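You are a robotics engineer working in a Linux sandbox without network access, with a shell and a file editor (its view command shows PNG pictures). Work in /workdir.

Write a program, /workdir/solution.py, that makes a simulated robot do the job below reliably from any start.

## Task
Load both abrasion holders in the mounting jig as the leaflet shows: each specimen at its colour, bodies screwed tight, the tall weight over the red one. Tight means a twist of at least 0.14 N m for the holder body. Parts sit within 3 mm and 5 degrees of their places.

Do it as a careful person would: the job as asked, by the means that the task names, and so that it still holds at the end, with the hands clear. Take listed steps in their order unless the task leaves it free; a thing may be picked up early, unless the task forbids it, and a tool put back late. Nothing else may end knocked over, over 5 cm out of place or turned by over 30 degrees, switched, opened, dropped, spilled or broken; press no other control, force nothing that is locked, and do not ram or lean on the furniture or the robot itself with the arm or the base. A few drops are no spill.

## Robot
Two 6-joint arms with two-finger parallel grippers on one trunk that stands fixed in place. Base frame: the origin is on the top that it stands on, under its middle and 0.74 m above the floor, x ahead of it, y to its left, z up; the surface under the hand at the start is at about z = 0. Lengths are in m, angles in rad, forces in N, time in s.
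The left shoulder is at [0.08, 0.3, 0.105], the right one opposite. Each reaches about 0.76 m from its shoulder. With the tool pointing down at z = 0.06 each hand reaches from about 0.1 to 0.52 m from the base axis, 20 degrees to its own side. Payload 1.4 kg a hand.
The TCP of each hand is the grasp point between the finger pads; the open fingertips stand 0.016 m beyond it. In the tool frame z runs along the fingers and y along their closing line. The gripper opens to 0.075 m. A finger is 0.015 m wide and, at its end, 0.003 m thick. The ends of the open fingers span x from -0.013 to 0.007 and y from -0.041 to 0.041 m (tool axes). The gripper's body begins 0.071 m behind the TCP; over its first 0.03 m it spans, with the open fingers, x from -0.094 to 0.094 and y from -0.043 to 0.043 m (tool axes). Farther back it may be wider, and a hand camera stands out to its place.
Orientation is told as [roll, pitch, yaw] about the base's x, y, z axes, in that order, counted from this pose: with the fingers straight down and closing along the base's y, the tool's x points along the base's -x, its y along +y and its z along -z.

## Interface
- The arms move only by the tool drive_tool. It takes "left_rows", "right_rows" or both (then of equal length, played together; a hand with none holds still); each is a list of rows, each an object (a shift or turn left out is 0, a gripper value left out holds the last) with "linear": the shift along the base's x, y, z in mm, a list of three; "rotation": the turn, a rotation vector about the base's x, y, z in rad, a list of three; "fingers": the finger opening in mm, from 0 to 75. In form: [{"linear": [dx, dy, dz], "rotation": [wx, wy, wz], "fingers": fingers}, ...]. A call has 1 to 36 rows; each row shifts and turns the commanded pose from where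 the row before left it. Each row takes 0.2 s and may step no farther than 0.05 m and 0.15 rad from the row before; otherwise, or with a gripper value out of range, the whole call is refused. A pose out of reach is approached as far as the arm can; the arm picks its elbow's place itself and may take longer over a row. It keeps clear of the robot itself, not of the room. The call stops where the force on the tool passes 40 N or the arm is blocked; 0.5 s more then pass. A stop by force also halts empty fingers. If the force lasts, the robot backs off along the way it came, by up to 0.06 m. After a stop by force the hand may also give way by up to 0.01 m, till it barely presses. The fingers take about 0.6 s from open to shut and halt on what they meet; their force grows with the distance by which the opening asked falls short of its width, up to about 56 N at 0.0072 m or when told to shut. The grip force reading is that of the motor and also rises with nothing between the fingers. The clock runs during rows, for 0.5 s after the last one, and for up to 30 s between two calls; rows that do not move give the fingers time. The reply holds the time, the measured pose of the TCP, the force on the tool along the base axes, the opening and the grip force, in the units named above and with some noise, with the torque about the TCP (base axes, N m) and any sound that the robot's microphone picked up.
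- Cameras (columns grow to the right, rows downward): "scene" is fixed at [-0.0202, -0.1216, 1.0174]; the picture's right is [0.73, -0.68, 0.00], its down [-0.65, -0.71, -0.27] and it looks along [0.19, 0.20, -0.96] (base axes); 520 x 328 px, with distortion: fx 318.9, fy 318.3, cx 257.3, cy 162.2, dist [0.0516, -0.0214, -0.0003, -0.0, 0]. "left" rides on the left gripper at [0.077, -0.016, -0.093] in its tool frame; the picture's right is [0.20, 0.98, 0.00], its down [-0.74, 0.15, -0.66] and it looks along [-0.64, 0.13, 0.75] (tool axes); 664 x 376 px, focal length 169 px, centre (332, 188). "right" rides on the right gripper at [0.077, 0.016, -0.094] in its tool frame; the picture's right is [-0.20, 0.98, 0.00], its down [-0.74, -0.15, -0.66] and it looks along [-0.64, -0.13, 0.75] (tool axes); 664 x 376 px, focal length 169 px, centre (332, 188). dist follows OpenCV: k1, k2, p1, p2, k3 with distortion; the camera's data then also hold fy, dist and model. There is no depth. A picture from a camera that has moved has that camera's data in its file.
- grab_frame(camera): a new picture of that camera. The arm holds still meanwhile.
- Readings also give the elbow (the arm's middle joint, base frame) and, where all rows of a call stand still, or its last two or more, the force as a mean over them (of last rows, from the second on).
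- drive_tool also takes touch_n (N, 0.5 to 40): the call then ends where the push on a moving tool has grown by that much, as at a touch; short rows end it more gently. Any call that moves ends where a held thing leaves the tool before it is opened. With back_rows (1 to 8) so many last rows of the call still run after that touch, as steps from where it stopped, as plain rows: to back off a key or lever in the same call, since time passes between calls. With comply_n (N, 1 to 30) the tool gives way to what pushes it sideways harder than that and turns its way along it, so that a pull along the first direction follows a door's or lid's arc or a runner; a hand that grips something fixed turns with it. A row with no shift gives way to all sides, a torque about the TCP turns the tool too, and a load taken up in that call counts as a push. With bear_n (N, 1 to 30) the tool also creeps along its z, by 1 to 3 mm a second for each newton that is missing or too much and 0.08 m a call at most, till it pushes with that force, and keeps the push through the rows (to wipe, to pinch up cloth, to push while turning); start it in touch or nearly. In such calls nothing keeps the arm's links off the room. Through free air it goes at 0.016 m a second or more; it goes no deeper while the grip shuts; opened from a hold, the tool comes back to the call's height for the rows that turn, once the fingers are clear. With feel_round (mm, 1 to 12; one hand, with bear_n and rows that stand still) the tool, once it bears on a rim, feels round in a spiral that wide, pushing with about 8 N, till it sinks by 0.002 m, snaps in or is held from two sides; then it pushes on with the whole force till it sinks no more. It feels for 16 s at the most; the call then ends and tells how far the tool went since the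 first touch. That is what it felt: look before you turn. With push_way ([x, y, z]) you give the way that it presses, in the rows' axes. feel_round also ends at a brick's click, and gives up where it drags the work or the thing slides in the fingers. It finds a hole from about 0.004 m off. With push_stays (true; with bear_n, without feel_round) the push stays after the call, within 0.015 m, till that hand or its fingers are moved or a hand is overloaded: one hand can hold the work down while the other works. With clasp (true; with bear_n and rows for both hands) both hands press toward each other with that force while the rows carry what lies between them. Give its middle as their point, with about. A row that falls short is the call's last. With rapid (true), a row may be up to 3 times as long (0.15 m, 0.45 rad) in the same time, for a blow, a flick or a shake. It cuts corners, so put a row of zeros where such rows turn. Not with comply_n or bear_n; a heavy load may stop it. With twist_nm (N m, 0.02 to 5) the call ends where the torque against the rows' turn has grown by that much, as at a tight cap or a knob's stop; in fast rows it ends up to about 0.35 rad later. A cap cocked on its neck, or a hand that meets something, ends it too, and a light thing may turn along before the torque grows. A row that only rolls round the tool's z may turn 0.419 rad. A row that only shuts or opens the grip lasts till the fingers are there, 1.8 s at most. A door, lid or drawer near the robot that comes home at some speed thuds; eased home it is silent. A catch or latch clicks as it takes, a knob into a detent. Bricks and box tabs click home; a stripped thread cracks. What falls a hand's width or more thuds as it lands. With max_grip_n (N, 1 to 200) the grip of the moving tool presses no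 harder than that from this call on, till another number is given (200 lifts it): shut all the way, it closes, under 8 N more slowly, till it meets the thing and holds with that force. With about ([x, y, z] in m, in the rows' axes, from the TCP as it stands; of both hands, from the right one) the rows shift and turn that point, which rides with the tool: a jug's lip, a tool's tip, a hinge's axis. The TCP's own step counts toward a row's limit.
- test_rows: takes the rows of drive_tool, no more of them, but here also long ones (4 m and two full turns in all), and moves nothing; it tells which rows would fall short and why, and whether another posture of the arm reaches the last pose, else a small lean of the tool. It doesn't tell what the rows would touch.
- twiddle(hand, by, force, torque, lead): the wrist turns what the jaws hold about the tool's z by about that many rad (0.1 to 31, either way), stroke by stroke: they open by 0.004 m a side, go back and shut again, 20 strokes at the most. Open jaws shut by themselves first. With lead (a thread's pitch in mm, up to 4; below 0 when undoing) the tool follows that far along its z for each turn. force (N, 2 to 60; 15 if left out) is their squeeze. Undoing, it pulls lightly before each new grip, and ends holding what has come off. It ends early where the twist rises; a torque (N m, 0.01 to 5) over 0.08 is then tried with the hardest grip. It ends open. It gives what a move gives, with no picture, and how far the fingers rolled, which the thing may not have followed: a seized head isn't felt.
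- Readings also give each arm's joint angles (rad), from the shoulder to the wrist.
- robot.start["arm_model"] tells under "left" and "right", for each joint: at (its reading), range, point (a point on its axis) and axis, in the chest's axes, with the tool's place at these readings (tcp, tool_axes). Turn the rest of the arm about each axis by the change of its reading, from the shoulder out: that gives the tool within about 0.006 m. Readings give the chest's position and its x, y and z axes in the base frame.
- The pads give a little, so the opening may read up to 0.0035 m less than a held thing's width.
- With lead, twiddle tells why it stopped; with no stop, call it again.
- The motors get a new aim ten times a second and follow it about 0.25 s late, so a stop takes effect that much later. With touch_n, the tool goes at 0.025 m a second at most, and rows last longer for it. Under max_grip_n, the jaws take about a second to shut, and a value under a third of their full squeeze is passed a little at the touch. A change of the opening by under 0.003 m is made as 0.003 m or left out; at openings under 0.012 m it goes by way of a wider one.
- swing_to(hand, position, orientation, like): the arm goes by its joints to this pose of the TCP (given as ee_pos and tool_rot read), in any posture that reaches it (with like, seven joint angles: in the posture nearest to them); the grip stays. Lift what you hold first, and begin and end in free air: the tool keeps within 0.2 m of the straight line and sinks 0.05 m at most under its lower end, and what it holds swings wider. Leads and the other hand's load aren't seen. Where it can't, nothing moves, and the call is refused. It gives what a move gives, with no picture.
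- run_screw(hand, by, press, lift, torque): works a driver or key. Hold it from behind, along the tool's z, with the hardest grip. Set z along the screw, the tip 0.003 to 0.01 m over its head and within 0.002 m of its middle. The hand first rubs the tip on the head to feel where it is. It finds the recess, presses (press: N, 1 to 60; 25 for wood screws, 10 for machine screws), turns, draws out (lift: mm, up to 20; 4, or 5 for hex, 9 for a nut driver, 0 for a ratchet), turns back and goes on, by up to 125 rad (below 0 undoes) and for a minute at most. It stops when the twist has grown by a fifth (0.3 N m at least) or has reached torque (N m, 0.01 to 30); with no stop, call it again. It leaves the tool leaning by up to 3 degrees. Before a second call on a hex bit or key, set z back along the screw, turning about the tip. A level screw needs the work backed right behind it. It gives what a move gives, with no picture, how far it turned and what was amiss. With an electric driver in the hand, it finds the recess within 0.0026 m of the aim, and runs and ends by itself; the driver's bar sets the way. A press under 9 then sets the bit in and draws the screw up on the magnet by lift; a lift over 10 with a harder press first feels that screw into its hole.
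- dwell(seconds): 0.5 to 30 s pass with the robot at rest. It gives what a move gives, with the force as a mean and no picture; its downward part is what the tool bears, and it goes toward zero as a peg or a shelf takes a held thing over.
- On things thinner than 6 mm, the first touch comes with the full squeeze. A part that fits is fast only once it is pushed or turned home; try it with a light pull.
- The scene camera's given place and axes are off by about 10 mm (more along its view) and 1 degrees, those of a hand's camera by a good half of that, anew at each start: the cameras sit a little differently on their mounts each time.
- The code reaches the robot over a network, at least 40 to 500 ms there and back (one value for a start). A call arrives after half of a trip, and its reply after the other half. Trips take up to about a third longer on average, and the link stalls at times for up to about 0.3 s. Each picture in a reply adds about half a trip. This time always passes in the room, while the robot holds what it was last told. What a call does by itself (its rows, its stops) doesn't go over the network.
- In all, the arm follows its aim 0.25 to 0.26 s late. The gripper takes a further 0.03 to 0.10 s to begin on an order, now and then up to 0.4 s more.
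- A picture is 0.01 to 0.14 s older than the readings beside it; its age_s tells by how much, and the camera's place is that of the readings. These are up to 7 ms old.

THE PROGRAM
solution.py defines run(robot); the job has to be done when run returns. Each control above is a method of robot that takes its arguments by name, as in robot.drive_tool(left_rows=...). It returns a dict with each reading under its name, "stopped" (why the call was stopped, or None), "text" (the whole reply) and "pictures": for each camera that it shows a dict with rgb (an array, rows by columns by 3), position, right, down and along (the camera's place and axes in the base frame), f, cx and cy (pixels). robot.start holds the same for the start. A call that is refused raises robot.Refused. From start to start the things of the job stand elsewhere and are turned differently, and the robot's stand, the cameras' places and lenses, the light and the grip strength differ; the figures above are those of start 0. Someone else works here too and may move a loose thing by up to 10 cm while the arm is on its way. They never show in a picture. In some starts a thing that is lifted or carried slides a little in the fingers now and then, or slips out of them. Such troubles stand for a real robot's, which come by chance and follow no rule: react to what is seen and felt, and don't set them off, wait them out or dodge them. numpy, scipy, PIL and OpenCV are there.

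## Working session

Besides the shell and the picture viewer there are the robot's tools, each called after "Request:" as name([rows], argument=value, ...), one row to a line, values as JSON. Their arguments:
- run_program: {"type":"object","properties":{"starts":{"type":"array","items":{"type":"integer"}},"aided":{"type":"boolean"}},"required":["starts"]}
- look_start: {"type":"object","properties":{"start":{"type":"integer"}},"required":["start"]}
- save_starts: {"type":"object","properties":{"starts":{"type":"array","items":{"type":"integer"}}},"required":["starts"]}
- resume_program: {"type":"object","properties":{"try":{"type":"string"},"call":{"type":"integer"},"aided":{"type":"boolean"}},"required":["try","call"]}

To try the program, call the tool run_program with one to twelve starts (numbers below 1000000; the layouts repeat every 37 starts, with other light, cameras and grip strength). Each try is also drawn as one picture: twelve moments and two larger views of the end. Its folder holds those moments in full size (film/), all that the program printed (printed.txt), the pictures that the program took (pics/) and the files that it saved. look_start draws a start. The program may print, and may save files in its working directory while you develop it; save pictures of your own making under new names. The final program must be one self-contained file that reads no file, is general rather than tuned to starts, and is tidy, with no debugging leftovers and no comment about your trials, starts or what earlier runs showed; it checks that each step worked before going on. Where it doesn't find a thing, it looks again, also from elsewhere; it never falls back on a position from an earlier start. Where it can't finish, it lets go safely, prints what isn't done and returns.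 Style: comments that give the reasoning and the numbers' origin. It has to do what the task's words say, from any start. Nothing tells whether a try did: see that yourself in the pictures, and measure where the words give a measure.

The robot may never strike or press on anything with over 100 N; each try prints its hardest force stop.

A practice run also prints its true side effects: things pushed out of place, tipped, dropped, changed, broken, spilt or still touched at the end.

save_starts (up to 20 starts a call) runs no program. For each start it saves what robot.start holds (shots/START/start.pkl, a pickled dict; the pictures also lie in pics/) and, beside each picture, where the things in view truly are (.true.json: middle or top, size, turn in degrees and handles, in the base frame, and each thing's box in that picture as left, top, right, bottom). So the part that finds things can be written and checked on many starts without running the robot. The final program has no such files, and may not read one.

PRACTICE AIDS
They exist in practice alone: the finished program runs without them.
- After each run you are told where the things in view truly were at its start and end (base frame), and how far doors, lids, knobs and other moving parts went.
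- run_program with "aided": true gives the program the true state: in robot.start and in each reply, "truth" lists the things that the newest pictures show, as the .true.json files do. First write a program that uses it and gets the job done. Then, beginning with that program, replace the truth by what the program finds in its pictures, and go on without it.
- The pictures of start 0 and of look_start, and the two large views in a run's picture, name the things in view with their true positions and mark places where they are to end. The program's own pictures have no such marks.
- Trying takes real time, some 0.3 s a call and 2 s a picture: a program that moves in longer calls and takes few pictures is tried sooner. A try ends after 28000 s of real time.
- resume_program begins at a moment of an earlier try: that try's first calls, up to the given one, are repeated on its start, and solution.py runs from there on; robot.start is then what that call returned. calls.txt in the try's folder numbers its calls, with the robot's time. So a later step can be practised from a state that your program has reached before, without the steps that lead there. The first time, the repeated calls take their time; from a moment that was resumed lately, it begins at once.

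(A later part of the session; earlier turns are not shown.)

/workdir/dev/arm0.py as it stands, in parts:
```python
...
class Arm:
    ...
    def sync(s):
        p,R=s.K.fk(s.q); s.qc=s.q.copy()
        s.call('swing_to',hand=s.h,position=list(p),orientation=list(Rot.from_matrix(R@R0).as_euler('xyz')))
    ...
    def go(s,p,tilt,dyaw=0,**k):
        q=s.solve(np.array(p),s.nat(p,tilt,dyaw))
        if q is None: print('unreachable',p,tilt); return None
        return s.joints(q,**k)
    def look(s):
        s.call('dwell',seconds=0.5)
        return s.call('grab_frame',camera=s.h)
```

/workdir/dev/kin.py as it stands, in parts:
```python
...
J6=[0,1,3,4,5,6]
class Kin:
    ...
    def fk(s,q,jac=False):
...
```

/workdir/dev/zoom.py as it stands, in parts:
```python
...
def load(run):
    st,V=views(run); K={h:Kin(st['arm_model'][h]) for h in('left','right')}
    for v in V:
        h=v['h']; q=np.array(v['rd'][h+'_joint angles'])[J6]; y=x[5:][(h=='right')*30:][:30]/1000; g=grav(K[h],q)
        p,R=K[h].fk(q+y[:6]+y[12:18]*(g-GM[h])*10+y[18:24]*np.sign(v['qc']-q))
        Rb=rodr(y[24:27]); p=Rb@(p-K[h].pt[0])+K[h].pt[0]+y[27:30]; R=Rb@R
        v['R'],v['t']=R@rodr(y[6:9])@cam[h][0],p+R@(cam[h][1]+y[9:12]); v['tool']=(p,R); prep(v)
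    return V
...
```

```bash
cd /workdir
cat > tmp/t.py <<'E'
import sys; sys.path.insert(0,'dev')
from kin import *
np.set_printoptions(precision=1,suppress=True,linewidth=200)
st,log=pickle.load(open('runs/005_start0/log.pkl','rb'))
for k in ('left_joint angles','left_ee_pos','left_tool_rot','left_gripper_width'):
    a=np.array([r[k] for _,_,_,r in log[10:]])*1000; print(k,np.round(a.std(0),2).tolist(), (a[-5:]-a[:5]).mean(0))
for tag,qc,q,r in log[:58]:
    print(f'{tag:10s}',(np.array(r['right_joint angles'])[J6]-qc)*1000)
E
python3 tmp/t.py
```

```text
left_joint angles [0.0, 0.0, 0.0, 0.0, 0.0, 0.0, 0.0] [0. 0. 0. 0. 0. 0. 0.]
left_ee_pos [0.05, 0.04, 0.03] [0.1 0.1 0.1]
left_tool_rot [0.0, 0.0, 0.0] [0. 0. 0.]
left_gripper_width 0.0 0.0
swing      [  5.5  10.3 -14.   44.4  12.6  17.4]
dwell      [  3.5  10.3 -12.   14.4   7.6   5.4]
dwell      [  3.5  10.3 -12.   14.4   7.6   5.4]
dwell      [  3.5  10.3 -12.   14.4   7.6   5.4]
j0 0.1     [ -2.5  10.3 -12.   14.4   3.6   2.4]
   dwell   [ -2.5  10.3 -12.   14.4   3.6   2.4]
j0 0.105   [ -5.5  10.3 -12.   12.4   3.6   2.4]
j0 0.11    [ -6.5  10.3 -11.   12.4   3.6   2.4]
j0 0.1     [  1.5  10.3 -11.   12.4   3.6   2.4]
   dwell   [  1.5  10.3 -11.   12.4   3.6   2.4]
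j0 0.08    [  5.5  10.3 -11.   11.4   3.6   2.4]
j0 0.06    [  8.5  10.3 -11.   11.4   5.6   3.4]
j0 0.04    [ 5.5 10.3 -9.  11.4  5.6  3.4]
j0 0.0     [ 8.5 10.3 -9.  11.4  7.6  5.4]
j0 -0.05   [ 8.5  8.3 -7.   9.4  8.6  9.4]
   dwell   [ 8.5  8.3 -5.   9.4  8.6  9.4]
j0 -0.055  [ 9.5  8.3 -5.   9.4  8.6  7.4]
j0 0       [ 0.5  8.3 -5.   9.4  7.6  5.4]
j1 0.1     [  0.5 -14.7  -7.   12.4   5.6   5.4]
   dwell   [  0.5 -14.7  -7.   12.4   5.6   5.4]
j1 0.105   [  0.5 -17.7  -7.   11.4   5.6   5.4]
j1 0.11    [  0.5 -14.7  -5.   11.4   5.6   5.4]
j1 0.1     [ 0.5 -4.7 -7.  11.4  5.6  5.4]
   dwell   [ 0.5 -4.7 -7.  11.4  5.6  5.4]
j1 0.08    [-1.5 14.3 -5.   9.4  5.6  5.4]
j1 0.06    [ 0.5 18.3 -4.   9.4  5.6  5.4]
j1 0.04    [ 0.5 20.3 -4.   7.4  5.6  5.4]
j1 0.0     [ 1.5 18.3 -2.   5.4  7.6  5.4]
j1 -0.05   [ 1.5 16.3 -0.   4.4  7.6  5.4]
   dwell   [ 1.5 16.3 -0.   4.4  7.6  5.4]
j1 -0.055  [ 1.5 18.3 -0.   2.4  7.6  5.4]
j1 0       [  1.5 -10.7  -2.    5.4   7.6   5.4]
j2 0.1     [ -1.5 -10.7 -13.    5.4   5.6   5.4]
   dwell   [  0.5 -10.7 -11.    5.4   5.6   5.4]
j2 0.105   [  0.5  -8.7 -14.    5.4   5.6   5.4]
j2 0.11    [ 0.5 -8.7 -9.   5.4  5.6  5.4]
j2 0.1     [ 1.5 -8.7 -1.   5.4  5.6  5.4]
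   dwell   [ 1.5 -8.7 -1.   5.4  5.6  5.4]
j2 0.08    [-1.5 -7.7 14.   5.4  5.6  5.4]
j2 0.06    [ 0.5 -7.7 10.   5.4  5.6  5.4]
j2 0.04    [ 0.5 -7.7 16.   5.4  5.6  5.4]
j2 0.0     [ 0.5 -7.7 17.   5.4  5.6  5.4]
j2 -0.05   [-3.5 -7.7 11.   5.4  5.6  3.4]
   dwell   [-3.5 -7.7 11.   5.4  5.6  3.4]
j2 -0.055  [ 0.5 -3.7  6.   5.4  5.6  3.4]
j2 0       [ -1.5  -1.7 -21.    5.4   5.6   5.4]
j3 0.1     [  0.5  -1.7 -18.  -15.6   5.6   5.4]
   dwell   [  0.5  -1.7 -18.   -8.6   5.6   5.4]
j3 0.105   [  1.5  -1.7 -18.  -10.6   5.6   5.4]
j3 0.11    [  0.5  -1.7 -11.  -11.6   5.6   5.4]
j3 0.1     [  0.5  -1.7 -11.    0.4   5.6   5.4]
   dwell   [ 0.5 -1.7 -9.   0.4  3.6  5.4]
j3 0.08    [-1.5 -1.7 -9.  18.4  3.6  5.4]
j3 0.06    [ 0.5 -1.7 -9.  19.4  5.6  5.4]
j3 0.04    [ 1.5 -1.7 -9.  18.4  5.6  5.4]
j3 0.0     [-1.5 -1.7 -9.  16.4  3.6  3.4]
j3 -0.05   [-1.5 -1.7 -9.  20.4  3.6  3.4]
   dwell   [-3.5 -0.7 -9.  19.4  3.6  3.4]
```

```bash
cd /workdir; cat dev/kin.py dev/arm0.py > solution.py; cat >> solution.py <<'E'
def run(robot):
    log=[]; A=[Arm(robot,h,log) for h in('left','right')]
    def at(a,az,r,z,tilt):
        s=1 if a.h=='left' else -1
        return a.go(np.r_[a.base+r*np.array([np.cos(az),s*np.sin(az)]),z],tilt)
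    for a in A:
        a.qc=a.q.copy(); p,_=a.K.fk(a.q); d=p[:2]-a.base; az=np.arctan2(d[1],d[0])*(1 if a.h=='left' else -1)
        a.go(np.r_[p[:2],0.18],0.3); a.sync(); at(a,az,0.2,0.23,0.3); at(a,0.5,0.2,0.23,0.3)
    for a in A:
        for az,r,z,t in((1.2,.2,.23,.3),(0.5,.2,.23,.3),(-0.1,.2,.23,.3),(-0.6,.2,.23,.3),(-1.1,.2,.23,.3),(-1.1,.17,.16,0),(-0.3,.17,.16,0),(0.6,.17,.16,0)):
            at(a,az,r,z,t); a.look()
        at(a,0.5,0.2,0.23,0.3)
    pickle.dump((robot.start,log),open('log.pkl','wb'))
E
```

```text
(no output)
```

Request:
run_program(starts=[0,1,9,11,15,16,21,23,24,25,29,35], aided=true)

```text
start 0: the program ran to its end; ended at 87 s after 58 calls; force stops 0; side effects: none; picture: runs/008_start0/film.png
truly, at the start (base frame, m): blue specimen disc middle [0.353, 0.408, 0.021], turned -91.0 degrees; foam disc middle [0.413, 0.407, 0.022], turned -91.0 degrees; holder insert middle [0.186, -0.195, 0.01], turned 155.0 degrees; holder spindle middle [0.35, 0.286, 0.058], turned -91.0 degrees; low loading weight middle [0.38, -0.102, 0.01], turned -99.0 degrees; holder ring middle [0.145, 0.185, 0.008], turned -128.0 degrees; red specimen disc middle [0.352, 0.348, 0.021], turned -91.0 degrees; foam disc middle [0.412, 0.347, 0.022], turned -91.0 degrees; holder insert middle [0.144, 0.032, 0.01], turned 72.0 degrees; holder spindle middle [0.41, 0.285, 0.058], turned -91.0 degrees; tall loading weight middle [0.294, -0.097, 0.016], turned -47.0 degrees; holder body middle [0.17, -0.076, 0.024], turned -55.0 degrees; holder body middle [0.369, 0.017, 0.024], turned 97.0 degrees; specimen board middle [0.382, 0.347, 0.017], turned -91.0 degrees; leaflet middle [0.579, 0.11, 0.133], turned -90.0 degrees
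truly, at the end (base frame, m): holder ring middle [0.172, 0.38, 0.008], turned -178.0 degrees; blue specimen disc middle [0.353, 0.408, 0.021], turned -91.0 degrees; foam disc middle [0.413, 0.407, 0.022], turned -91.0 degrees; holder insert middle [0.186, -0.195, 0.01], turned 155.0 degrees; holder spindle middle [0.35, 0.286, 0.058], turned -91.0 degrees; low loading weight middle [0.38, -0.102, 0.01], turned -99.0 degrees; holder ring middle [0.145, 0.185, 0.008], turned -128.0 degrees; red specimen disc middle [0.352, 0.348, 0.021], turned -91.0 degrees; foam disc middle [0.412, 0.347, 0.022], turned -91.0 degrees; holder insert middle [0.144, 0.032, 0.01], turned 72.0 degrees; holder spindle middle [0.41, 0.285, 0.058], turned -91.0 degrees; tall loading weight middle [0.294, -0.097, 0.016], turned -47.0 degrees; holder body middle [0.17, -0.076, 0.024], turned -55.0 degrees; holder body middle [0.369, 0.017, 0.024], turned 97.0 degrees; specimen board middle [0.382, 0.347, 0.017], turned -91.0 degrees

start 1: the program ran to its end; ended at 79 s after 58 calls; force stops 0; side effects: none; picture: runs/008_start1/film.png
truly, at the start (base frame, m): holder ring middle [0.287, 0.289, 0.008], turned 46.0 degrees; blue specimen disc middle [0.387, 0.379, 0.021], turned -94.0 degrees; foam disc middle [0.446, 0.375, 0.022], turned -94.0 degrees; holder insert middle [0.489, -0.213, 0.01], turned -48.0 degrees; holder spindle middle [0.378, 0.257, 0.058], turned -94.0 degrees; low loading weight middle [0.455, 0.148, 0.01], turned -162.0 degrees; holder ring middle [0.207, 0.11, 0.008], turned 33.0 degrees; red specimen disc middle [0.383, 0.319, 0.021], turned -94.0 degrees; foam disc middle [0.442, 0.315, 0.022], turned -94.0 degrees; holder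 insert middle [0.173, -0.026, 0.01], turned -22.0 degrees; holder spindle middle [0.439, 0.254, 0.058], turned -94.0 degrees; tall loading weight middle [0.46, -0.073, 0.016], turned -154.0 degrees; holder body middle [0.336, -0.068, 0.024], turned -47.0 degrees; holder body middle [0.304, -0.259, 0.024], turned -34.0 degrees; specimen board middle [0.412, 0.317, 0.017], turned -94.0 degrees; leaflet middle [0.616, 0.137, 0.133], turned -90.0 degrees
truly, at the end (base frame, m): holder ring middle [0.287, 0.289, 0.008], turned 46.0 degrees; blue specimen disc middle [0.387, 0.379, 0.021], turned -94.0 degrees; foam disc middle [0.446, 0.375, 0.022], turned -94.0 degrees; holder insert middle [0.489, -0.213, 0.01], turned -48.0 degrees; holder spindle middle [0.378, 0.257, 0.058], turned -94.0 degrees; low loading weight middle [0.455, 0.148, 0.01], turned -162.0 degrees; holder ring middle [0.207, 0.11, 0.008], turned 33.0 degrees; red specimen disc middle [0.383, 0.319, 0.021], turned -94.0 degrees; foam disc middle [0.442, 0.315, 0.022], turned -94.0 degrees; holder insert middle [0.173, -0.026, 0.01], turned -22.0 degrees; holder spindle middle [0.439, 0.254, 0.058], turned -94.0 degrees; tall loading weight middle [0.46, -0.073, 0.016], turned -154.0 degrees; holder body middle [0.336, -0.068, 0.024], turned -47.0 degrees; holder body middle [0.304, -0.259, 0.024], turned -34.0 degrees; specimen board middle [0.412, 0.317, 0.017], turned -94.0 degrees

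start 9: the program ran to its end; ended at 93 s after 58 calls; force stops 0; side effects: none; picture: runs/008_start9/film.png
truly, at the start (base frame, m): holder ring middle [0.418, 0.109, 0.008], turned -167.0 degrees; blue specimen disc middle [0.3, 0.353, 0.021], turned -85.0 degrees; foam disc middle [0.36, 0.358, 0.022], turned -85.0 degrees; holder insert middle [0.357, -0.187, 0.01], turned -145.0 degrees; holder spindle middle [0.311, 0.232, 0.058], turned -85.0 degrees; low loading weight middle [0.471, -0.007, 0.01], turned -22.0 degrees; holder ring middle [0.029, 0.165, 0.008], turned 37.0 degrees; red specimen disc middle [0.305, 0.293, 0.021], turned -85.0 degrees; foam disc middle [0.365, 0.299, 0.022], turned -85.0 degrees; holder insert middle [0.268, -0.144, 0.01], turned 23.0 degrees; holder spindle middle [0.37, 0.237, 0.058], turned -85.0 degrees; tall loading weight middle [0.429, -0.264, 0.016], turned 98.0 degrees; holder body middle [0.34, -0.271, 0.024], turned -154.0 degrees; specimen board middle [0.335, 0.296, 0.017], turned -85.0 degrees; leaflet middle [0.621, 0.02, 0.133], turned -89.0 degrees
truly, at the end (base frame, m): holder ring middle [0.418, 0.109, 0.008], turned -167.0 degrees; blue specimen disc middle [0.3, 0.353, 0.021], turned -85.0 degrees; foam disc middle [0.36, 0.358, 0.022], turned -85.0 degrees; holder insert middle [0.357, -0.187, 0.01], turned -145.0 degrees; holder spindle middle [0.311, 0.232, 0.058], turned -85.0 degrees; low loading weight middle [0.471, -0.007, 0.01], turned -22.0 degrees; holder ring middle [0.029, 0.165, 0.008], turned 37.0 degrees; red specimen disc middle [0.305, 0.293, 0.021], turned -85.0 degrees; foam disc middle [0.365, 0.299, 0.022], turned -85.0 degrees; holder insert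 middle [0.268, -0.144, 0.01], turned 23.0 degrees; holder spindle middle [0.37, 0.237, 0.058], turned -85.0 degrees; tall loading weight middle [0.429, -0.264, 0.016], turned 98.0 degrees; holder body middle [0.34, -0.271, 0.024], turned -154.0 degrees; holder body middle [0.218, -0.402, 0.024], turned 153.0 degrees; specimen board middle [0.335, 0.296, 0.017], turned -85.0 degrees

start 11: the program ran to its end; ended at 81 s after 58 calls; force stops 0; side effects: none; picture: runs/008_start11/film.png
truly, at the start (base frame, m): holder ring middle [0.106, 0.17, 0.008], turned 158.0 degrees; blue specimen disc middle [0.223, 0.149, 0.021], turned -57.0 degrees; foam disc middle [0.274, 0.181, 0.022], turned -57.0 degrees; holder insert middle [0.621, -0.24, 0.01], turned 69.0 degrees; holder spindle middle [0.289, 0.046, 0.058], turned -57.0 degrees; low loading weight middle [0.462, -0.045, 0.01], turned -146.0 degrees; holder ring middle [0.247, -0.153, 0.008], turned -142.0 degrees; red specimen disc middle [0.256, 0.098, 0.021], turned -57.0 degrees; foam disc middle [0.306, 0.131, 0.022], turned -57.0 degrees; holder insert middle [0.551, -0.093, 0.01], turned -162.0 degrees; holder spindle middle [0.34, 0.078, 0.058], turned -57.0 degrees; tall loading weight middle [0.58, -0.164, 0.016], turned -50.0 degrees; holder body middle [0.413, -0.266, 0.024], turned 23.0 degrees; holder body middle [0.479, -0.403, 0.024], turned -91.0 degrees; specimen board middle [0.281, 0.114, 0.017], turned -57.0 degrees; leaflet middle [0.567, 0.102, 0.133], turned -44.0 degrees
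truly, at the end (base frame, m): holder ring middle [0.106, 0.17, 0.008], turned 158.0 degrees; blue specimen disc middle [0.223, 0.149, 0.021], turned -57.0 degrees; foam disc middle [0.274, 0.181, 0.022], turned -57.0 degrees; holder insert middle [0.621, -0.24, 0.01], turned 69.0 degrees; holder spindle middle [0.289, 0.046, 0.058], turned -57.0 degrees; low loading weight middle [0.462, -0.045, 0.01], turned -146.0 degrees; holder ring middle [0.247, -0.153, 0.008], turned -142.0 degrees; red specimen disc middle [0.256, 0.098, 0.021], turned -57.0 degrees; foam disc middle [0.306, 0.131, 0.022], turned -57.0 degrees; holder insert middle [0.551, -0.093, 0.01], turned -162.0 degrees; holder spindle middle [0.34, 0.078, 0.058], turned -57.0 degrees; tall loading weight middle [0.58, -0.164, 0.016], turned -50.0 degrees; holder body middle [0.413, -0.266, 0.024], turned 23.0 degrees; holder body middle [0.479, -0.403, 0.024], turned -91.0 degrees; specimen board middle [0.281, 0.114, 0.017], turned -57.0 degrees

start 15: the program ran to its end; ended at 79 s after 58 calls; force stops 0; side effects: none; picture: runs/008_start15/film.png
truly, at the start (base frame, m): holder ring middle [0.46, 0.395, 0.008], turned -149.0 degrees; blue specimen disc middle [0.484, 0.275, 0.021], turned -123.0 degrees; foam disc middle [0.535, 0.243, 0.022], turned -123.0 degrees; holder insert middle [0.309, 0.209, 0.01], turned 67.0 degrees; holder spindle middle [0.418, 0.172, 0.058], turned -123.0 degrees; low loading weight middle [0.209, -0.078, 0.01], turned -67.0 degrees; holder ring middle [0.44, -0.006, 0.008], turned -111.0 degrees; red specimen disc middle [0.452, 0.225, 0.021], turned -123.0 degrees; foam disc middle [0.502, 0.192, 0.022], turned -123.0 degrees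; holder insert middle [0.124, -0.019, 0.01], turned -106.0 degrees; holder spindle middle [0.469, 0.14, 0.058], turned -123.0 degrees; tall loading weight middle [0.249, -0.268, 0.016], turned 162.0 degrees; holder body middle [0.358, -0.092, 0.024], turned -37.0 degrees; holder body middle [0.093, -0.115, 0.024], turned 108.0 degrees; specimen board middle [0.477, 0.208, 0.017], turned -123.0 degrees; leaflet middle [0.522, -0.155, 0.133], turned -135.0 degrees
truly, at the end (base frame, m): holder ring middle [0.46, 0.395, 0.008], turned -149.0 degrees; blue specimen disc middle [0.484, 0.275, 0.021], turned -123.0 degrees; foam disc middle [0.535, 0.243, 0.022], turned -123.0 degrees; holder insert middle [0.309, 0.209, 0.01], turned 67.0 degrees; holder spindle middle [0.418, 0.172, 0.058], turned -123.0 degrees; low loading weight middle [0.209, -0.078, 0.01], turned -67.0 degrees; holder ring middle [0.44, -0.006, 0.008], turned -111.0 degrees; red specimen disc middle [0.452, 0.225, 0.021], turned -123.0 degrees; foam disc middle [0.502, 0.192, 0.022], turned -123.0 degrees; holder insert middle [0.124, -0.019, 0.01], turned -106.0 degrees; holder spindle middle [0.469, 0.14, 0.058], turned -123.0 degrees; tall loading weight middle [0.249, -0.268, 0.016], turned 162.0 degrees; holder body middle [0.358, -0.092, 0.024], turned -37.0 degrees; holder body middle [0.093, -0.115, 0.024], turned 108.0 degrees; specimen board middle [0.477, 0.208, 0.017], turned -123.0 degrees; leaflet middle [0.522, -0.155, 0.133], turned -135.0 degrees

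start 16: the program ran to its end; ended at 79 s after 58 calls; force stops 0; side effects: none; picture: runs/008_start16/film.png
truly, at the start (base frame, m): holder ring middle [0.234, 0.02, 0.008], turned -52.0 degrees; blue specimen disc middle [0.362, 0.123, 0.021], turned -89.0 degrees; foam disc middle [0.422, 0.124, 0.022], turned -89.0 degrees; holder insert middle [0.212, -0.073, 0.01], turned 89.0 degrees; holder spindle middle [0.364, 0.001, 0.058], turned -89.0 degrees; low loading weight middle [0.424, -0.386, 0.01], turned 92.0 degrees; holder ring middle [0.165, 0.212, 0.008], turned 35.0 degrees; red specimen disc middle [0.363, 0.063, 0.021], turned -89.0 degrees; foam disc middle [0.423, 0.065, 0.022], turned -89.0 degrees; holder insert middle [0.239, -0.163, 0.01], turned 53.0 degrees; holder spindle middle [0.424, 0.003, 0.058], turned -89.0 degrees; tall loading weight middle [0.505, -0.52, 0.016], turned -35.0 degrees; holder body middle [0.285, -0.333, 0.024], turned 70.0 degrees; holder body middle [0.308, -0.515, 0.024], turned -30.0 degrees; leaflet middle [0.574, -0.164, 0.133], turned -92.0 degrees; specimen board middle [0.393, 0.064, 0.017], turned -89.0 degrees
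truly, at the end (base frame, m): blue specimen disc middle [0.362, 0.123, 0.021], turned -89.0 degrees; foam disc middle [0.422, 0.124, 0.022], turned -89.0 degrees; holder insert middle [0.212, -0.073, 0.01], turned 89.0 degrees; low loading weight middle [0.424, -0.386, 0.01], turned 92.0 degrees; red specimen disc middle [0.363, 0.063, 0.021], turned -89.0 degrees; foam disc middle [0.423, 0.065, 0.022], turned -89.0 degrees; holder insert middle [0.239, -0.163, 0.01], turned 53.0 degrees; tall loading weight middle [0.505, -0.52, 0.016], turned -35.0 degrees; holder body middle [0.285, -0.333, 0.024], turned 70.0 degrees; holder body middle [0.308, -0.515, 0.024], turned -30.0 degrees; leaflet middle [0.574, -0.164, 0.133], turned -92.0 degrees; specimen board middle [0.393, 0.064, 0.017], turned -89.0 degrees

start 21: the program ran to its end; ended at 102 s after 58 calls; force stops 0; side effects: none; picture: runs/008_start21/film.png
truly, at the start (base frame, m): holder ring middle [0.161, 0.61, 0.008], turned -171.0 degrees; blue specimen disc middle [0.242, 0.529, 0.021], turned -93.0 degrees; foam disc middle [0.302, 0.526, 0.022], turned -93.0 degrees; holder insert middle [0.262, 0.241, 0.01], turned 18.0 degrees; holder spindle middle [0.236, 0.407, 0.058], turned -93.0 degrees; low loading weight middle [0.314, 0.121, 0.01], turned 76.0 degrees; holder ring middle [0.057, 0.582, 0.008], turned 57.0 degrees; red specimen disc middle [0.239, 0.469, 0.021], turned -93.0 degrees; foam disc middle [0.299, 0.466, 0.022], turned -93.0 degrees; holder insert middle [0.091, -0.002, 0.01], turned 19.0 degrees; holder spindle middle [0.296, 0.404, 0.058], turned -93.0 degrees; tall loading weight middle [0.405, -0.093, 0.016], turned 20.0 degrees;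 holder body middle [0.179, 0.066, 0.024], turned -104.0 degrees; holder body middle [0.312, -0.004, 0.024], turned 131.0 degrees; specimen board middle [0.269, 0.468, 0.017], turned -93.0 degrees
truly, at the end (base frame, m): holder ring middle [0.161, 0.61, 0.008], turned -171.0 degrees; blue specimen disc middle [0.242, 0.529, 0.021], turned -93.0 degrees; foam disc middle [0.302, 0.526, 0.022], turned -93.0 degrees; holder insert middle [0.262, 0.241, 0.01], turned 18.0 degrees; holder spindle middle [0.236, 0.407, 0.058], turned -93.0 degrees; holder ring middle [0.057, 0.582, 0.008], turned 57.0 degrees; red specimen disc middle [0.239, 0.469, 0.021], turned -93.0 degrees; foam disc middle [0.299, 0.466, 0.022], turned -93.0 degrees; holder insert middle [0.091, -0.002, 0.01], turned 19.0 degrees; holder spindle middle [0.296, 0.404, 0.058], turned -93.0 degrees; tall loading weight middle [0.405, -0.093, 0.016], turned 20.0 degrees; holder body middle [0.179, 0.066, 0.024], turned -104.0 degrees; holder body middle [0.312, -0.004, 0.024], turned 131.0 degrees; specimen board middle [0.269, 0.468, 0.017], turned -93.0 degrees; leaflet middle [0.479, 0.21, 0.133], turned -90.0 degrees

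start 23: the program ran to its end; ended at 86 s after 58 calls; force stops 0; side effects: none; picture: runs/008_start23/film.png
truly, at the start (base frame, m): holder ring middle [0.443, 0.466, 0.008], turned -130.0 degrees; blue specimen disc middle [0.589, 0.382, 0.021], turned -144.0 degrees; foam disc middle [0.625, 0.334, 0.022], turned -144.0 degrees; holder insert middle [0.252, 0.02, 0.01], turned -100.0 degrees; holder spindle middle [0.491, 0.31, 0.058], turned -144.0 degrees; low loading weight middle [0.224, -0.063, 0.01], turned 128.0 degrees; holder ring middle [0.55, 0.098, 0.008], turned 7.0 degrees; red specimen disc middle [0.541, 0.347, 0.021], turned -144.0 degrees; foam disc middle [0.577, 0.298, 0.022], turned -144.0 degrees; holder insert middle [0.32, 0.215, 0.01], turned 164.0 degrees; holder spindle middle [0.527, 0.261, 0.058], turned -144.0 degrees; holder body middle [0.313, -0.246, 0.024], turned 49.0 degrees; specimen board middle [0.559, 0.322, 0.017], turned -144.0 degrees; leaflet middle [0.593, -0.084, 0.133], turned -135.0 degrees
truly, at the end (base frame, m): holder ring middle [0.443, 0.466, 0.008], turned -130.0 degrees; blue specimen disc middle [0.589, 0.382, 0.021], turned -144.0 degrees; foam disc middle [0.625, 0.334, 0.022], turned -144.0 degrees; holder spindle middle [0.491, 0.31, 0.058], turned -144.0 degrees; low loading weight middle [0.224, -0.063, 0.01], turned 128.0 degrees; holder ring middle [0.55, 0.098, 0.008], turned 7.0 degrees; red specimen disc middle [0.541, 0.347, 0.021], turned -144.0 degrees; foam disc middle [0.577, 0.298, 0.022], turned -144.0 degrees; holder insert middle [0.32, 0.215, 0.01], turned 164.0 degrees; holder spindle middle [0.527, 0.261, 0.058], turned -144.0 degrees; tall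 loading weight middle [0.173, -0.191, 0.016], turned -35.0 degrees; holder body middle [0.313, -0.246, 0.024], turned 49.0 degrees; specimen board middle [0.559, 0.322, 0.017], turned -144.0 degrees

start 24: the program ran to its end; ended at 91 s after 58 calls; force stops 0; side effects: none; picture: runs/008_start24/film.png
truly, at the start (base frame, m): holder ring middle [0.433, 0.385, 0.008], turned -146.0 degrees; blue specimen disc middle [0.241, 0.46, 0.021], turned -72.0 degrees; foam disc middle [0.298, 0.479, 0.022], turned -72.0 degrees; holder insert middle [0.219, -0.13, 0.01], turned -119.0 degrees; holder spindle middle [0.279, 0.345, 0.058], turned -72.0 degrees; low loading weight middle [0.318, -0.056, 0.01], turned -95.0 degrees; holder ring middle [0.128, 0.131, 0.008], turned -130.0 degrees; red specimen disc middle [0.26, 0.403, 0.021], turned -72.0 degrees; foam disc middle [0.317, 0.422, 0.022], turned -72.0 degrees; holder insert middle [0.383, 0.101, 0.01], turned -109.0 degrees; holder spindle middle [0.336, 0.364, 0.058], turned -72.0 degrees; tall loading weight middle [0.104, -0.023, 0.016], turned 55.0 degrees; holder body middle [0.359, 0.227, 0.024], turned 129.0 degrees; holder body middle [0.391, -0.201, 0.024], turned -35.0 degrees; specimen board middle [0.288, 0.413, 0.017], turned -72.0 degrees; leaflet middle [0.529, 0.11, 0.133], turned -90.0 degrees
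truly, at the end (base frame, m): holder ring middle [0.433, 0.385, 0.008], turned -146.0 degrees; blue specimen disc middle [0.241, 0.46, 0.021], turned -72.0 degrees; foam disc middle [0.298, 0.479, 0.022], turned -72.0 degrees; holder insert middle [0.219, -0.13, 0.01], turned -119.0 degrees; holder spindle middle [0.279, 0.345, 0.058], turned -72.0 degrees; holder ring middle [0.128, 0.131, 0.008], turned -130.0 degrees; red specimen disc middle [0.26, 0.403, 0.021], turned -72.0 degrees; foam disc middle [0.317, 0.422, 0.022], turned -72.0 degrees; holder insert middle [0.383, 0.101, 0.01], turned -109.0 degrees; holder spindle middle [0.336, 0.364, 0.058], turned -72.0 degrees; tall loading weight middle [0.104, -0.023, 0.016], turned 55.0 degrees; holder body middle [0.359, 0.227, 0.024], turned 129.0 degrees; holder body middle [0.391, -0.201, 0.024], turned -35.0 degrees; specimen board middle [0.288, 0.413, 0.017], turned -72.0 degrees; leaflet middle [0.529, 0.11, 0.133], turned -90.0 degrees

start 25: the program ran to its end; ended at 85 s after 58 calls; force stops 0; side effects: none; picture: runs/008_start25/film.png
truly, at the start (base frame, m): holder ring middle [0.33, 0.357, 0.008], turned -98.0 degrees; blue specimen disc middle [0.595, 0.426, 0.021], turned -141.0 degrees; foam disc middle [0.633, 0.38, 0.022], turned -141.0 degrees; holder insert middle [0.196, -0.133, 0.01], turned -135.0 degrees; holder spindle middle [0.501, 0.349, 0.058], turned -141.0 degrees; low loading weight middle [0.363, -0.055, 0.01], turned -132.0 degrees; holder ring middle [0.386, 0.463, 0.008], turned -80.0 degrees; red specimen disc middle [0.549, 0.388, 0.021], turned -141.0 degrees; foam disc middle [0.587, 0.342, 0.022], turned -141.0 degrees; holder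 insert middle [0.102, -0.047, 0.01], turned -13.0 degrees; holder spindle middle [0.539, 0.302, 0.058], turned -141.0 degrees; tall loading weight middle [0.289, -0.016, 0.016], turned -105.0 degrees; holder body middle [0.237, -0.242, 0.024], turned -55.0 degrees; holder body middle [0.206, 0.115, 0.024], turned 152.0 degrees; leaflet middle [0.609, -0.041, 0.133], turned -137.0 degrees; specimen board middle [0.568, 0.365, 0.017], turned -141.0 degrees
truly, at the end (base frame, m): holder ring middle [0.33, 0.357, 0.008], turned -98.0 degrees; blue specimen disc middle [0.595, 0.426, 0.021], turned -141.0 degrees; foam disc middle [0.633, 0.38, 0.022], turned -141.0 degrees; holder insert middle [0.196, -0.133, 0.01], turned -135.0 degrees; holder spindle middle [0.501, 0.349, 0.058], turned -141.0 degrees; low loading weight middle [0.363, -0.055, 0.01], turned -132.0 degrees; holder ring middle [0.386, 0.463, 0.008], turned -80.0 degrees; red specimen disc middle [0.549, 0.388, 0.021], turned -141.0 degrees; foam disc middle [0.587, 0.342, 0.022], turned -141.0 degrees; holder insert middle [0.102, -0.047, 0.01], turned -13.0 degrees; holder spindle middle [0.539, 0.302, 0.058], turned -141.0 degrees; tall loading weight middle [0.289, -0.016, 0.016], turned -105.0 degrees; holder body middle [0.237, -0.242, 0.024], turned -55.0 degrees; holder body middle [0.206, 0.115, 0.024], turned 152.0 degrees; specimen board middle [0.568, 0.365, 0.017], turned -141.0 degrees

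start 29: the program ran to its end; ended at 87 s after 58 calls; force stops 0; side effects: none; picture: runs/008_start29/film.png
truly, at the start (base frame, m): holder ring middle [0.127, 0.119, 0.008], turned -144.0 degrees; blue specimen disc middle [0.41, 0.37, 0.021], turned -99.0 degrees; foam disc middle [0.469, 0.36, 0.022], turned -99.0 degrees; holder insert middle [0.242, 0.097, 0.01], turned -169.0 degrees; holder spindle middle [0.39, 0.249, 0.058], turned -99.0 degrees; low loading weight middle [0.418, -0.097, 0.01], turned 168.0 degrees; holder ring middle [0.28, 0.321, 0.008], turned 111.0 degrees; red specimen disc middle [0.4, 0.31, 0.021], turned -99.0 degrees; foam disc middle [0.459, 0.301, 0.022], turned -99.0 degrees; holder insert middle [0.374, -0.27, 0.01], turned 24.0 degrees; holder spindle middle [0.449, 0.24, 0.058], turned -99.0 degrees; tall loading weight middle [0.527, -0.331, 0.016], turned -175.0 degrees; holder body middle [0.221, -0.353, 0.024], turned -101.0 degrees; holder body middle [0.304, -0.168, 0.024], turned 143.0 degrees; specimen board middle [0.43, 0.306, 0.017], turned -99.0 degrees; leaflet middle [0.581, -0.04, 0.133], turned -88.0 degrees
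truly, at the end (base frame, m): blue specimen disc middle [0.41, 0.37, 0.021], turned -99.0 degrees; foam disc middle [0.469, 0.36, 0.022], turned -99.0 degrees; holder insert middle [0.242, 0.097, 0.01], turned -169.0 degrees; holder spindle middle [0.39, 0.249, 0.058], turned -99.0 degrees; low loading weight middle [0.418, -0.097, 0.01], turned 168.0 degrees; holder ring middle [0.28, 0.321, 0.008], turned 111.0 degrees; red specimen disc middle [0.4, 0.31, 0.021], turned -99.0 degrees; foam disc middle [0.459, 0.301, 0.022], turned -99.0 degrees; holder insert middle [0.374, -0.27, 0.01], turned 24.0 degrees; holder spindle middle [0.449, 0.24, 0.058], turned -99.0 degrees; tall loading weight middle [0.527, -0.331, 0.016], turned -175.0 degrees; holder body middle [0.221, -0.353, 0.024], turned -101.0 degrees; holder body middle [0.304, -0.168, 0.024], turned 143.0 degrees; specimen board middle [0.43, 0.306, 0.017], turned -99.0 degrees

start 35: the program ran to its end; ended at 80 s after 58 calls; force stops 0; side effects: none; picture: runs/008_start35/film.png
truly, at the start (base frame, m): holder ring middle [0.277, 0.332, 0.008], turned -114.0 degrees; blue specimen disc middle [0.369, 0.462, 0.021], turned -77.0 degrees; foam disc middle [0.427, 0.475, 0.022], turned -77.0 degrees; holder insert middle [0.226, 0.045, 0.01], turned 117.0 degrees; holder spindle middle [0.395, 0.342, 0.058], turned -77.0 degrees; low loading weight middle [0.411, -0.036, 0.01], turned 52.0 degrees; holder ring middle [0.101, 0.137, 0.008], turned -164.0 degrees; red specimen disc middle [0.382, 0.403, 0.021], turned -77.0 degrees; foam disc middle [0.441, 0.416, 0.022], turned -77.0 degrees; holder insert middle [0.404, -0.242, 0.01], turned -38.0 degrees; holder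 spindle middle [0.454, 0.356, 0.058], turned -77.0 degrees; tall loading weight middle [0.527, -0.189, 0.016], turned -135.0 degrees; holder body middle [0.242, 0.166, 0.024], turned -157.0 degrees; holder body middle [0.428, 0.07, 0.024], turned -24.0 degrees; specimen board middle [0.411, 0.41, 0.017], turned -77.0 degrees; leaflet middle [0.629, 0.11, 0.133], turned -90.0 degrees
truly, at the end (base frame, m): holder ring middle [0.277, 0.332, 0.008], turned -114.0 degrees; blue specimen disc middle [0.369, 0.462, 0.021], turned -77.0 degrees; foam disc middle [0.427, 0.475, 0.022], turned -77.0 degrees; holder spindle middle [0.395, 0.342, 0.058], turned -77.0 degrees; low loading weight middle [0.411, -0.036, 0.01], turned 52.0 degrees; holder ring middle [0.101, 0.137, 0.008], turned -164.0 degrees; red specimen disc middle [0.382, 0.403, 0.021], turned -77.0 degrees; holder insert middle [0.404, -0.242, 0.01], turned -38.0 degrees; holder spindle middle [0.454, 0.356, 0.058], turned -77.0 degrees; tall loading weight middle [0.527, -0.189, 0.016], turned -135.0 degrees; holder body middle [0.242, 0.166, 0.024], turned -157.0 degrees; holder body middle [0.428, 0.07, 0.024], turned -24.0 degrees; specimen board middle [0.411, 0.41, 0.017], turned -77.0 degrees
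```

```bash
ls /workdir/runs
```

```text
002_start1
004_start0
005_start0
006_start0
007_start0
008_start0
008_start1
008_start11
008_start15
008_start16
008_start21
008_start23
008_start24
008_start25
008_start29
008_start35
008_start9
```

```bash
cd /workdir; ls; ls dev tmp; cat dev/kin.py dev/arm0.py dev/util.py
```

```text
dev
pics
runs
shots
solution.py
start0
tmp
dev:
arm0.py
base.py
edge0.py
jigfit.py
kin.py
util.py
zoom.py

tmp:
V.pkl
V2.pkl
a.png
b.png
cal0.pkl
lay.py
mont.py
show.py
t.py
t2.py
import numpy as np, pickle, cv2
from scipy.spatial.transform import Rotation as Rot
R0=np.diag([-1.,1,-1])
def toolR(rpy): return Rot.from_euler('xyz',rpy).as_matrix()@R0
def rodr(w): return cv2.Rodrigues(np.asarray(w,float))[0]
def logR(R): return Rot.from_matrix(R).as_rotvec()
J6=[0,1,3,4,5,6]
class Kin:
    def __init__(s,m):
        s.at=np.array(m['at'])[J6]; s.lim=np.array(m['range'])[J6]
        s.pt=np.array(m['point'])[J6]+[0,0,0.105]; s.ax=np.array(m['axis'])[J6]; s.ax/=np.linalg.norm(s.ax,axis=1)[:,None]
        s.tcp=np.array(m['tcp'])+[0,0,0.105]
        u,_,vt=np.linalg.svd(np.array(m['tool_axes']).T); s.R=u@vt
    def fk(s,q,jac=False):
        R=np.eye(3);t=np.zeros(3);P=[];A=[]
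        for i in range(6):
            P.append(R@s.pt[i]+t);A.append(R@s.ax[i])
            Ri=rodr(s.ax[i]*(q[i]-s.at[i])); t=t+R@(s.pt[i]-Ri@s.pt[i]); R=R@Ri
        p=R@s.tcp+t; Rt=R@s.R
        if not jac: return p,Rt
        A=np.array(A);P=np.array(P)
        return p,Rt,np.vstack([np.cross(A,p-P).T,A.T])
    def ik(s,p,R,q):
        q=np.array(q,float)
        for _ in range(50):
            pp,RR,J=s.fk(q,True); e=np.r_[p-pp,logR(R@RR.T)]
            if np.abs(e).max()<1e-7: break
            d=np.linalg.solve(J.T@J+1e-7*np.eye(6),J.T@e); q+=d*min(1,0.3/np.abs(d).max())
        return q
def Rz(a): return rodr([0,0,a])
def Ry(a): return rodr([0,a,0])
class Arm:
    def __init__(s,robot,h,log):
        s.r=robot;s.h=h;s.log=log;s.K=Kin(robot.start['arm_model'][h]);s.last=robot.start
        s.q=s.K.at.copy(); s.qc=None; s.base=s.K.pt[0][:2]
    def call(s,name,**k):
        r=getattr(s.r,name)(**k)
        if 'left_ee_pos' in r:
            s.last=r; s.q=np.array(r[s.h+'_joint angles'])[J6]
        s.log.append((s.h,name,None if s.qc is None else s.qc.copy(),r)); return r
    def nat(s,p,tilt,dyaw=0):
        az=np.arctan2(p[1]-s.base[1],p[0]-s.base[0])
        return Rz(az+dyaw)@Ry(-tilt)@R0
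    def sync(s):
        p,R=s.K.fk(s.q); s.qc=s.q.copy()
        s.call('swing_to',hand=s.h,position=list(p),orientation=list(Rot.from_matrix(R@R0).as_euler('xyz')))
    def joints(s,q,fingers=None,still=2,rate=0.08):
        n=int(max(1,np.ceil(np.abs(q-s.qc).max()/rate))); rows=[]
        for k in range(n):
            pa,Ra=s.K.fk(s.qc+(q-s.qc)*k/n); pb,Rb=s.K.fk(s.qc+(q-s.qc)*(k+1)/n)
            w=logR(Rb@Ra.T); m=int(np.ceil(max(np.linalg.norm(pb-pa)/0.045,np.linalg.norm(w)/0.14,1)))
            rows+=[{'linear':list((pb-pa)*1000/m),'rotation':list(w/m)} for _ in range(m)]
        rows+=[{'linear':[0,0,0]} for _ in range(still)]
        if fingers is not None: rows[0]['fingers']=fingers
        s.qc=q.copy()
        while rows:
            r=s.call('drive_tool',**{s.h+'_rows':rows[:36]}); rows=rows[36:]
            for k in r:
                if 'reach' in k: print(k,r[k])
            if r['stopped']: print('stopped',r['stopped'])
        return r
    def solve(s,p,R):
        q=s.K.ik(p,R,s.K.at); pp,RR=s.K.fk(q)
        if np.linalg.norm(pp-p)>1e-4 or (q<s.K.lim[:,0]+0.03).any() or (q>s.K.lim[:,1]-0.03).any(): return None
        return q
    def go(s,p,tilt,dyaw=0,**k):
        q=s.solve(np.array(p),s.nat(p,tilt,dyaw))
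        if q is None: print('unreachable',p,tilt); return None
        return s.joints(q,**k)
    def look(s):
        s.call('dwell',seconds=0.5)
        return s.call('grab_frame',camera=s.h)
import numpy as np, cv2, pickle, json
from PIL import Image
np.set_printoptions(precision=4,suppress=True,linewidth=200)
def mont(ims,cols,out,scale=1):
    h=max(i.shape[0] for i in ims);w=max(i.shape[1] for i in ims)
    rows=(len(ims)+cols-1)//cols
    M=np.zeros((rows*h,cols*w,3),np.uint8)
    for k,i in enumerate(ims):
        if i.ndim==2: i=np.dstack([i]*3)
        M[k//cols*h:k//cols*h+i.shape[0],k%cols*w:k%cols*w+i.shape[1]]=i
    if scale!=1: M=cv2.resize(M,None,fx=scale,fy=scale,interpolation=cv2.INTER_CUBIC if scale>1 else cv2.INTER_AREA)
    Image.fromarray(M).save(out)
def views(run):
    st,log=pickle.load(open(run+'/log.pkl','rb')); out=[]; last=st
    for h,n,qc,r in log:
        if 'left_ee_pos' in r: last=r
        for c,P in r.get('pictures',{}).items():
            out.append(dict(h=c,rgb=P['rgb'],R=np.array([P['right'],P['down'],P['along']]).T,t=np.array(P['position']),f=P['f'],c=np.array([P['cx'],P['cy']]),rd=last,qc=qc,truth=r.get('truth')))
    return st,out
def proj(v,X,R=None,t=None):
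    R=v['R'] if R is None else R; t=v['t'] if t is None else t
    Y=(X-t)@R; return Y[...,:2]/np.maximum(Y[...,2:],1e-3)*v['f']+v['c']
```

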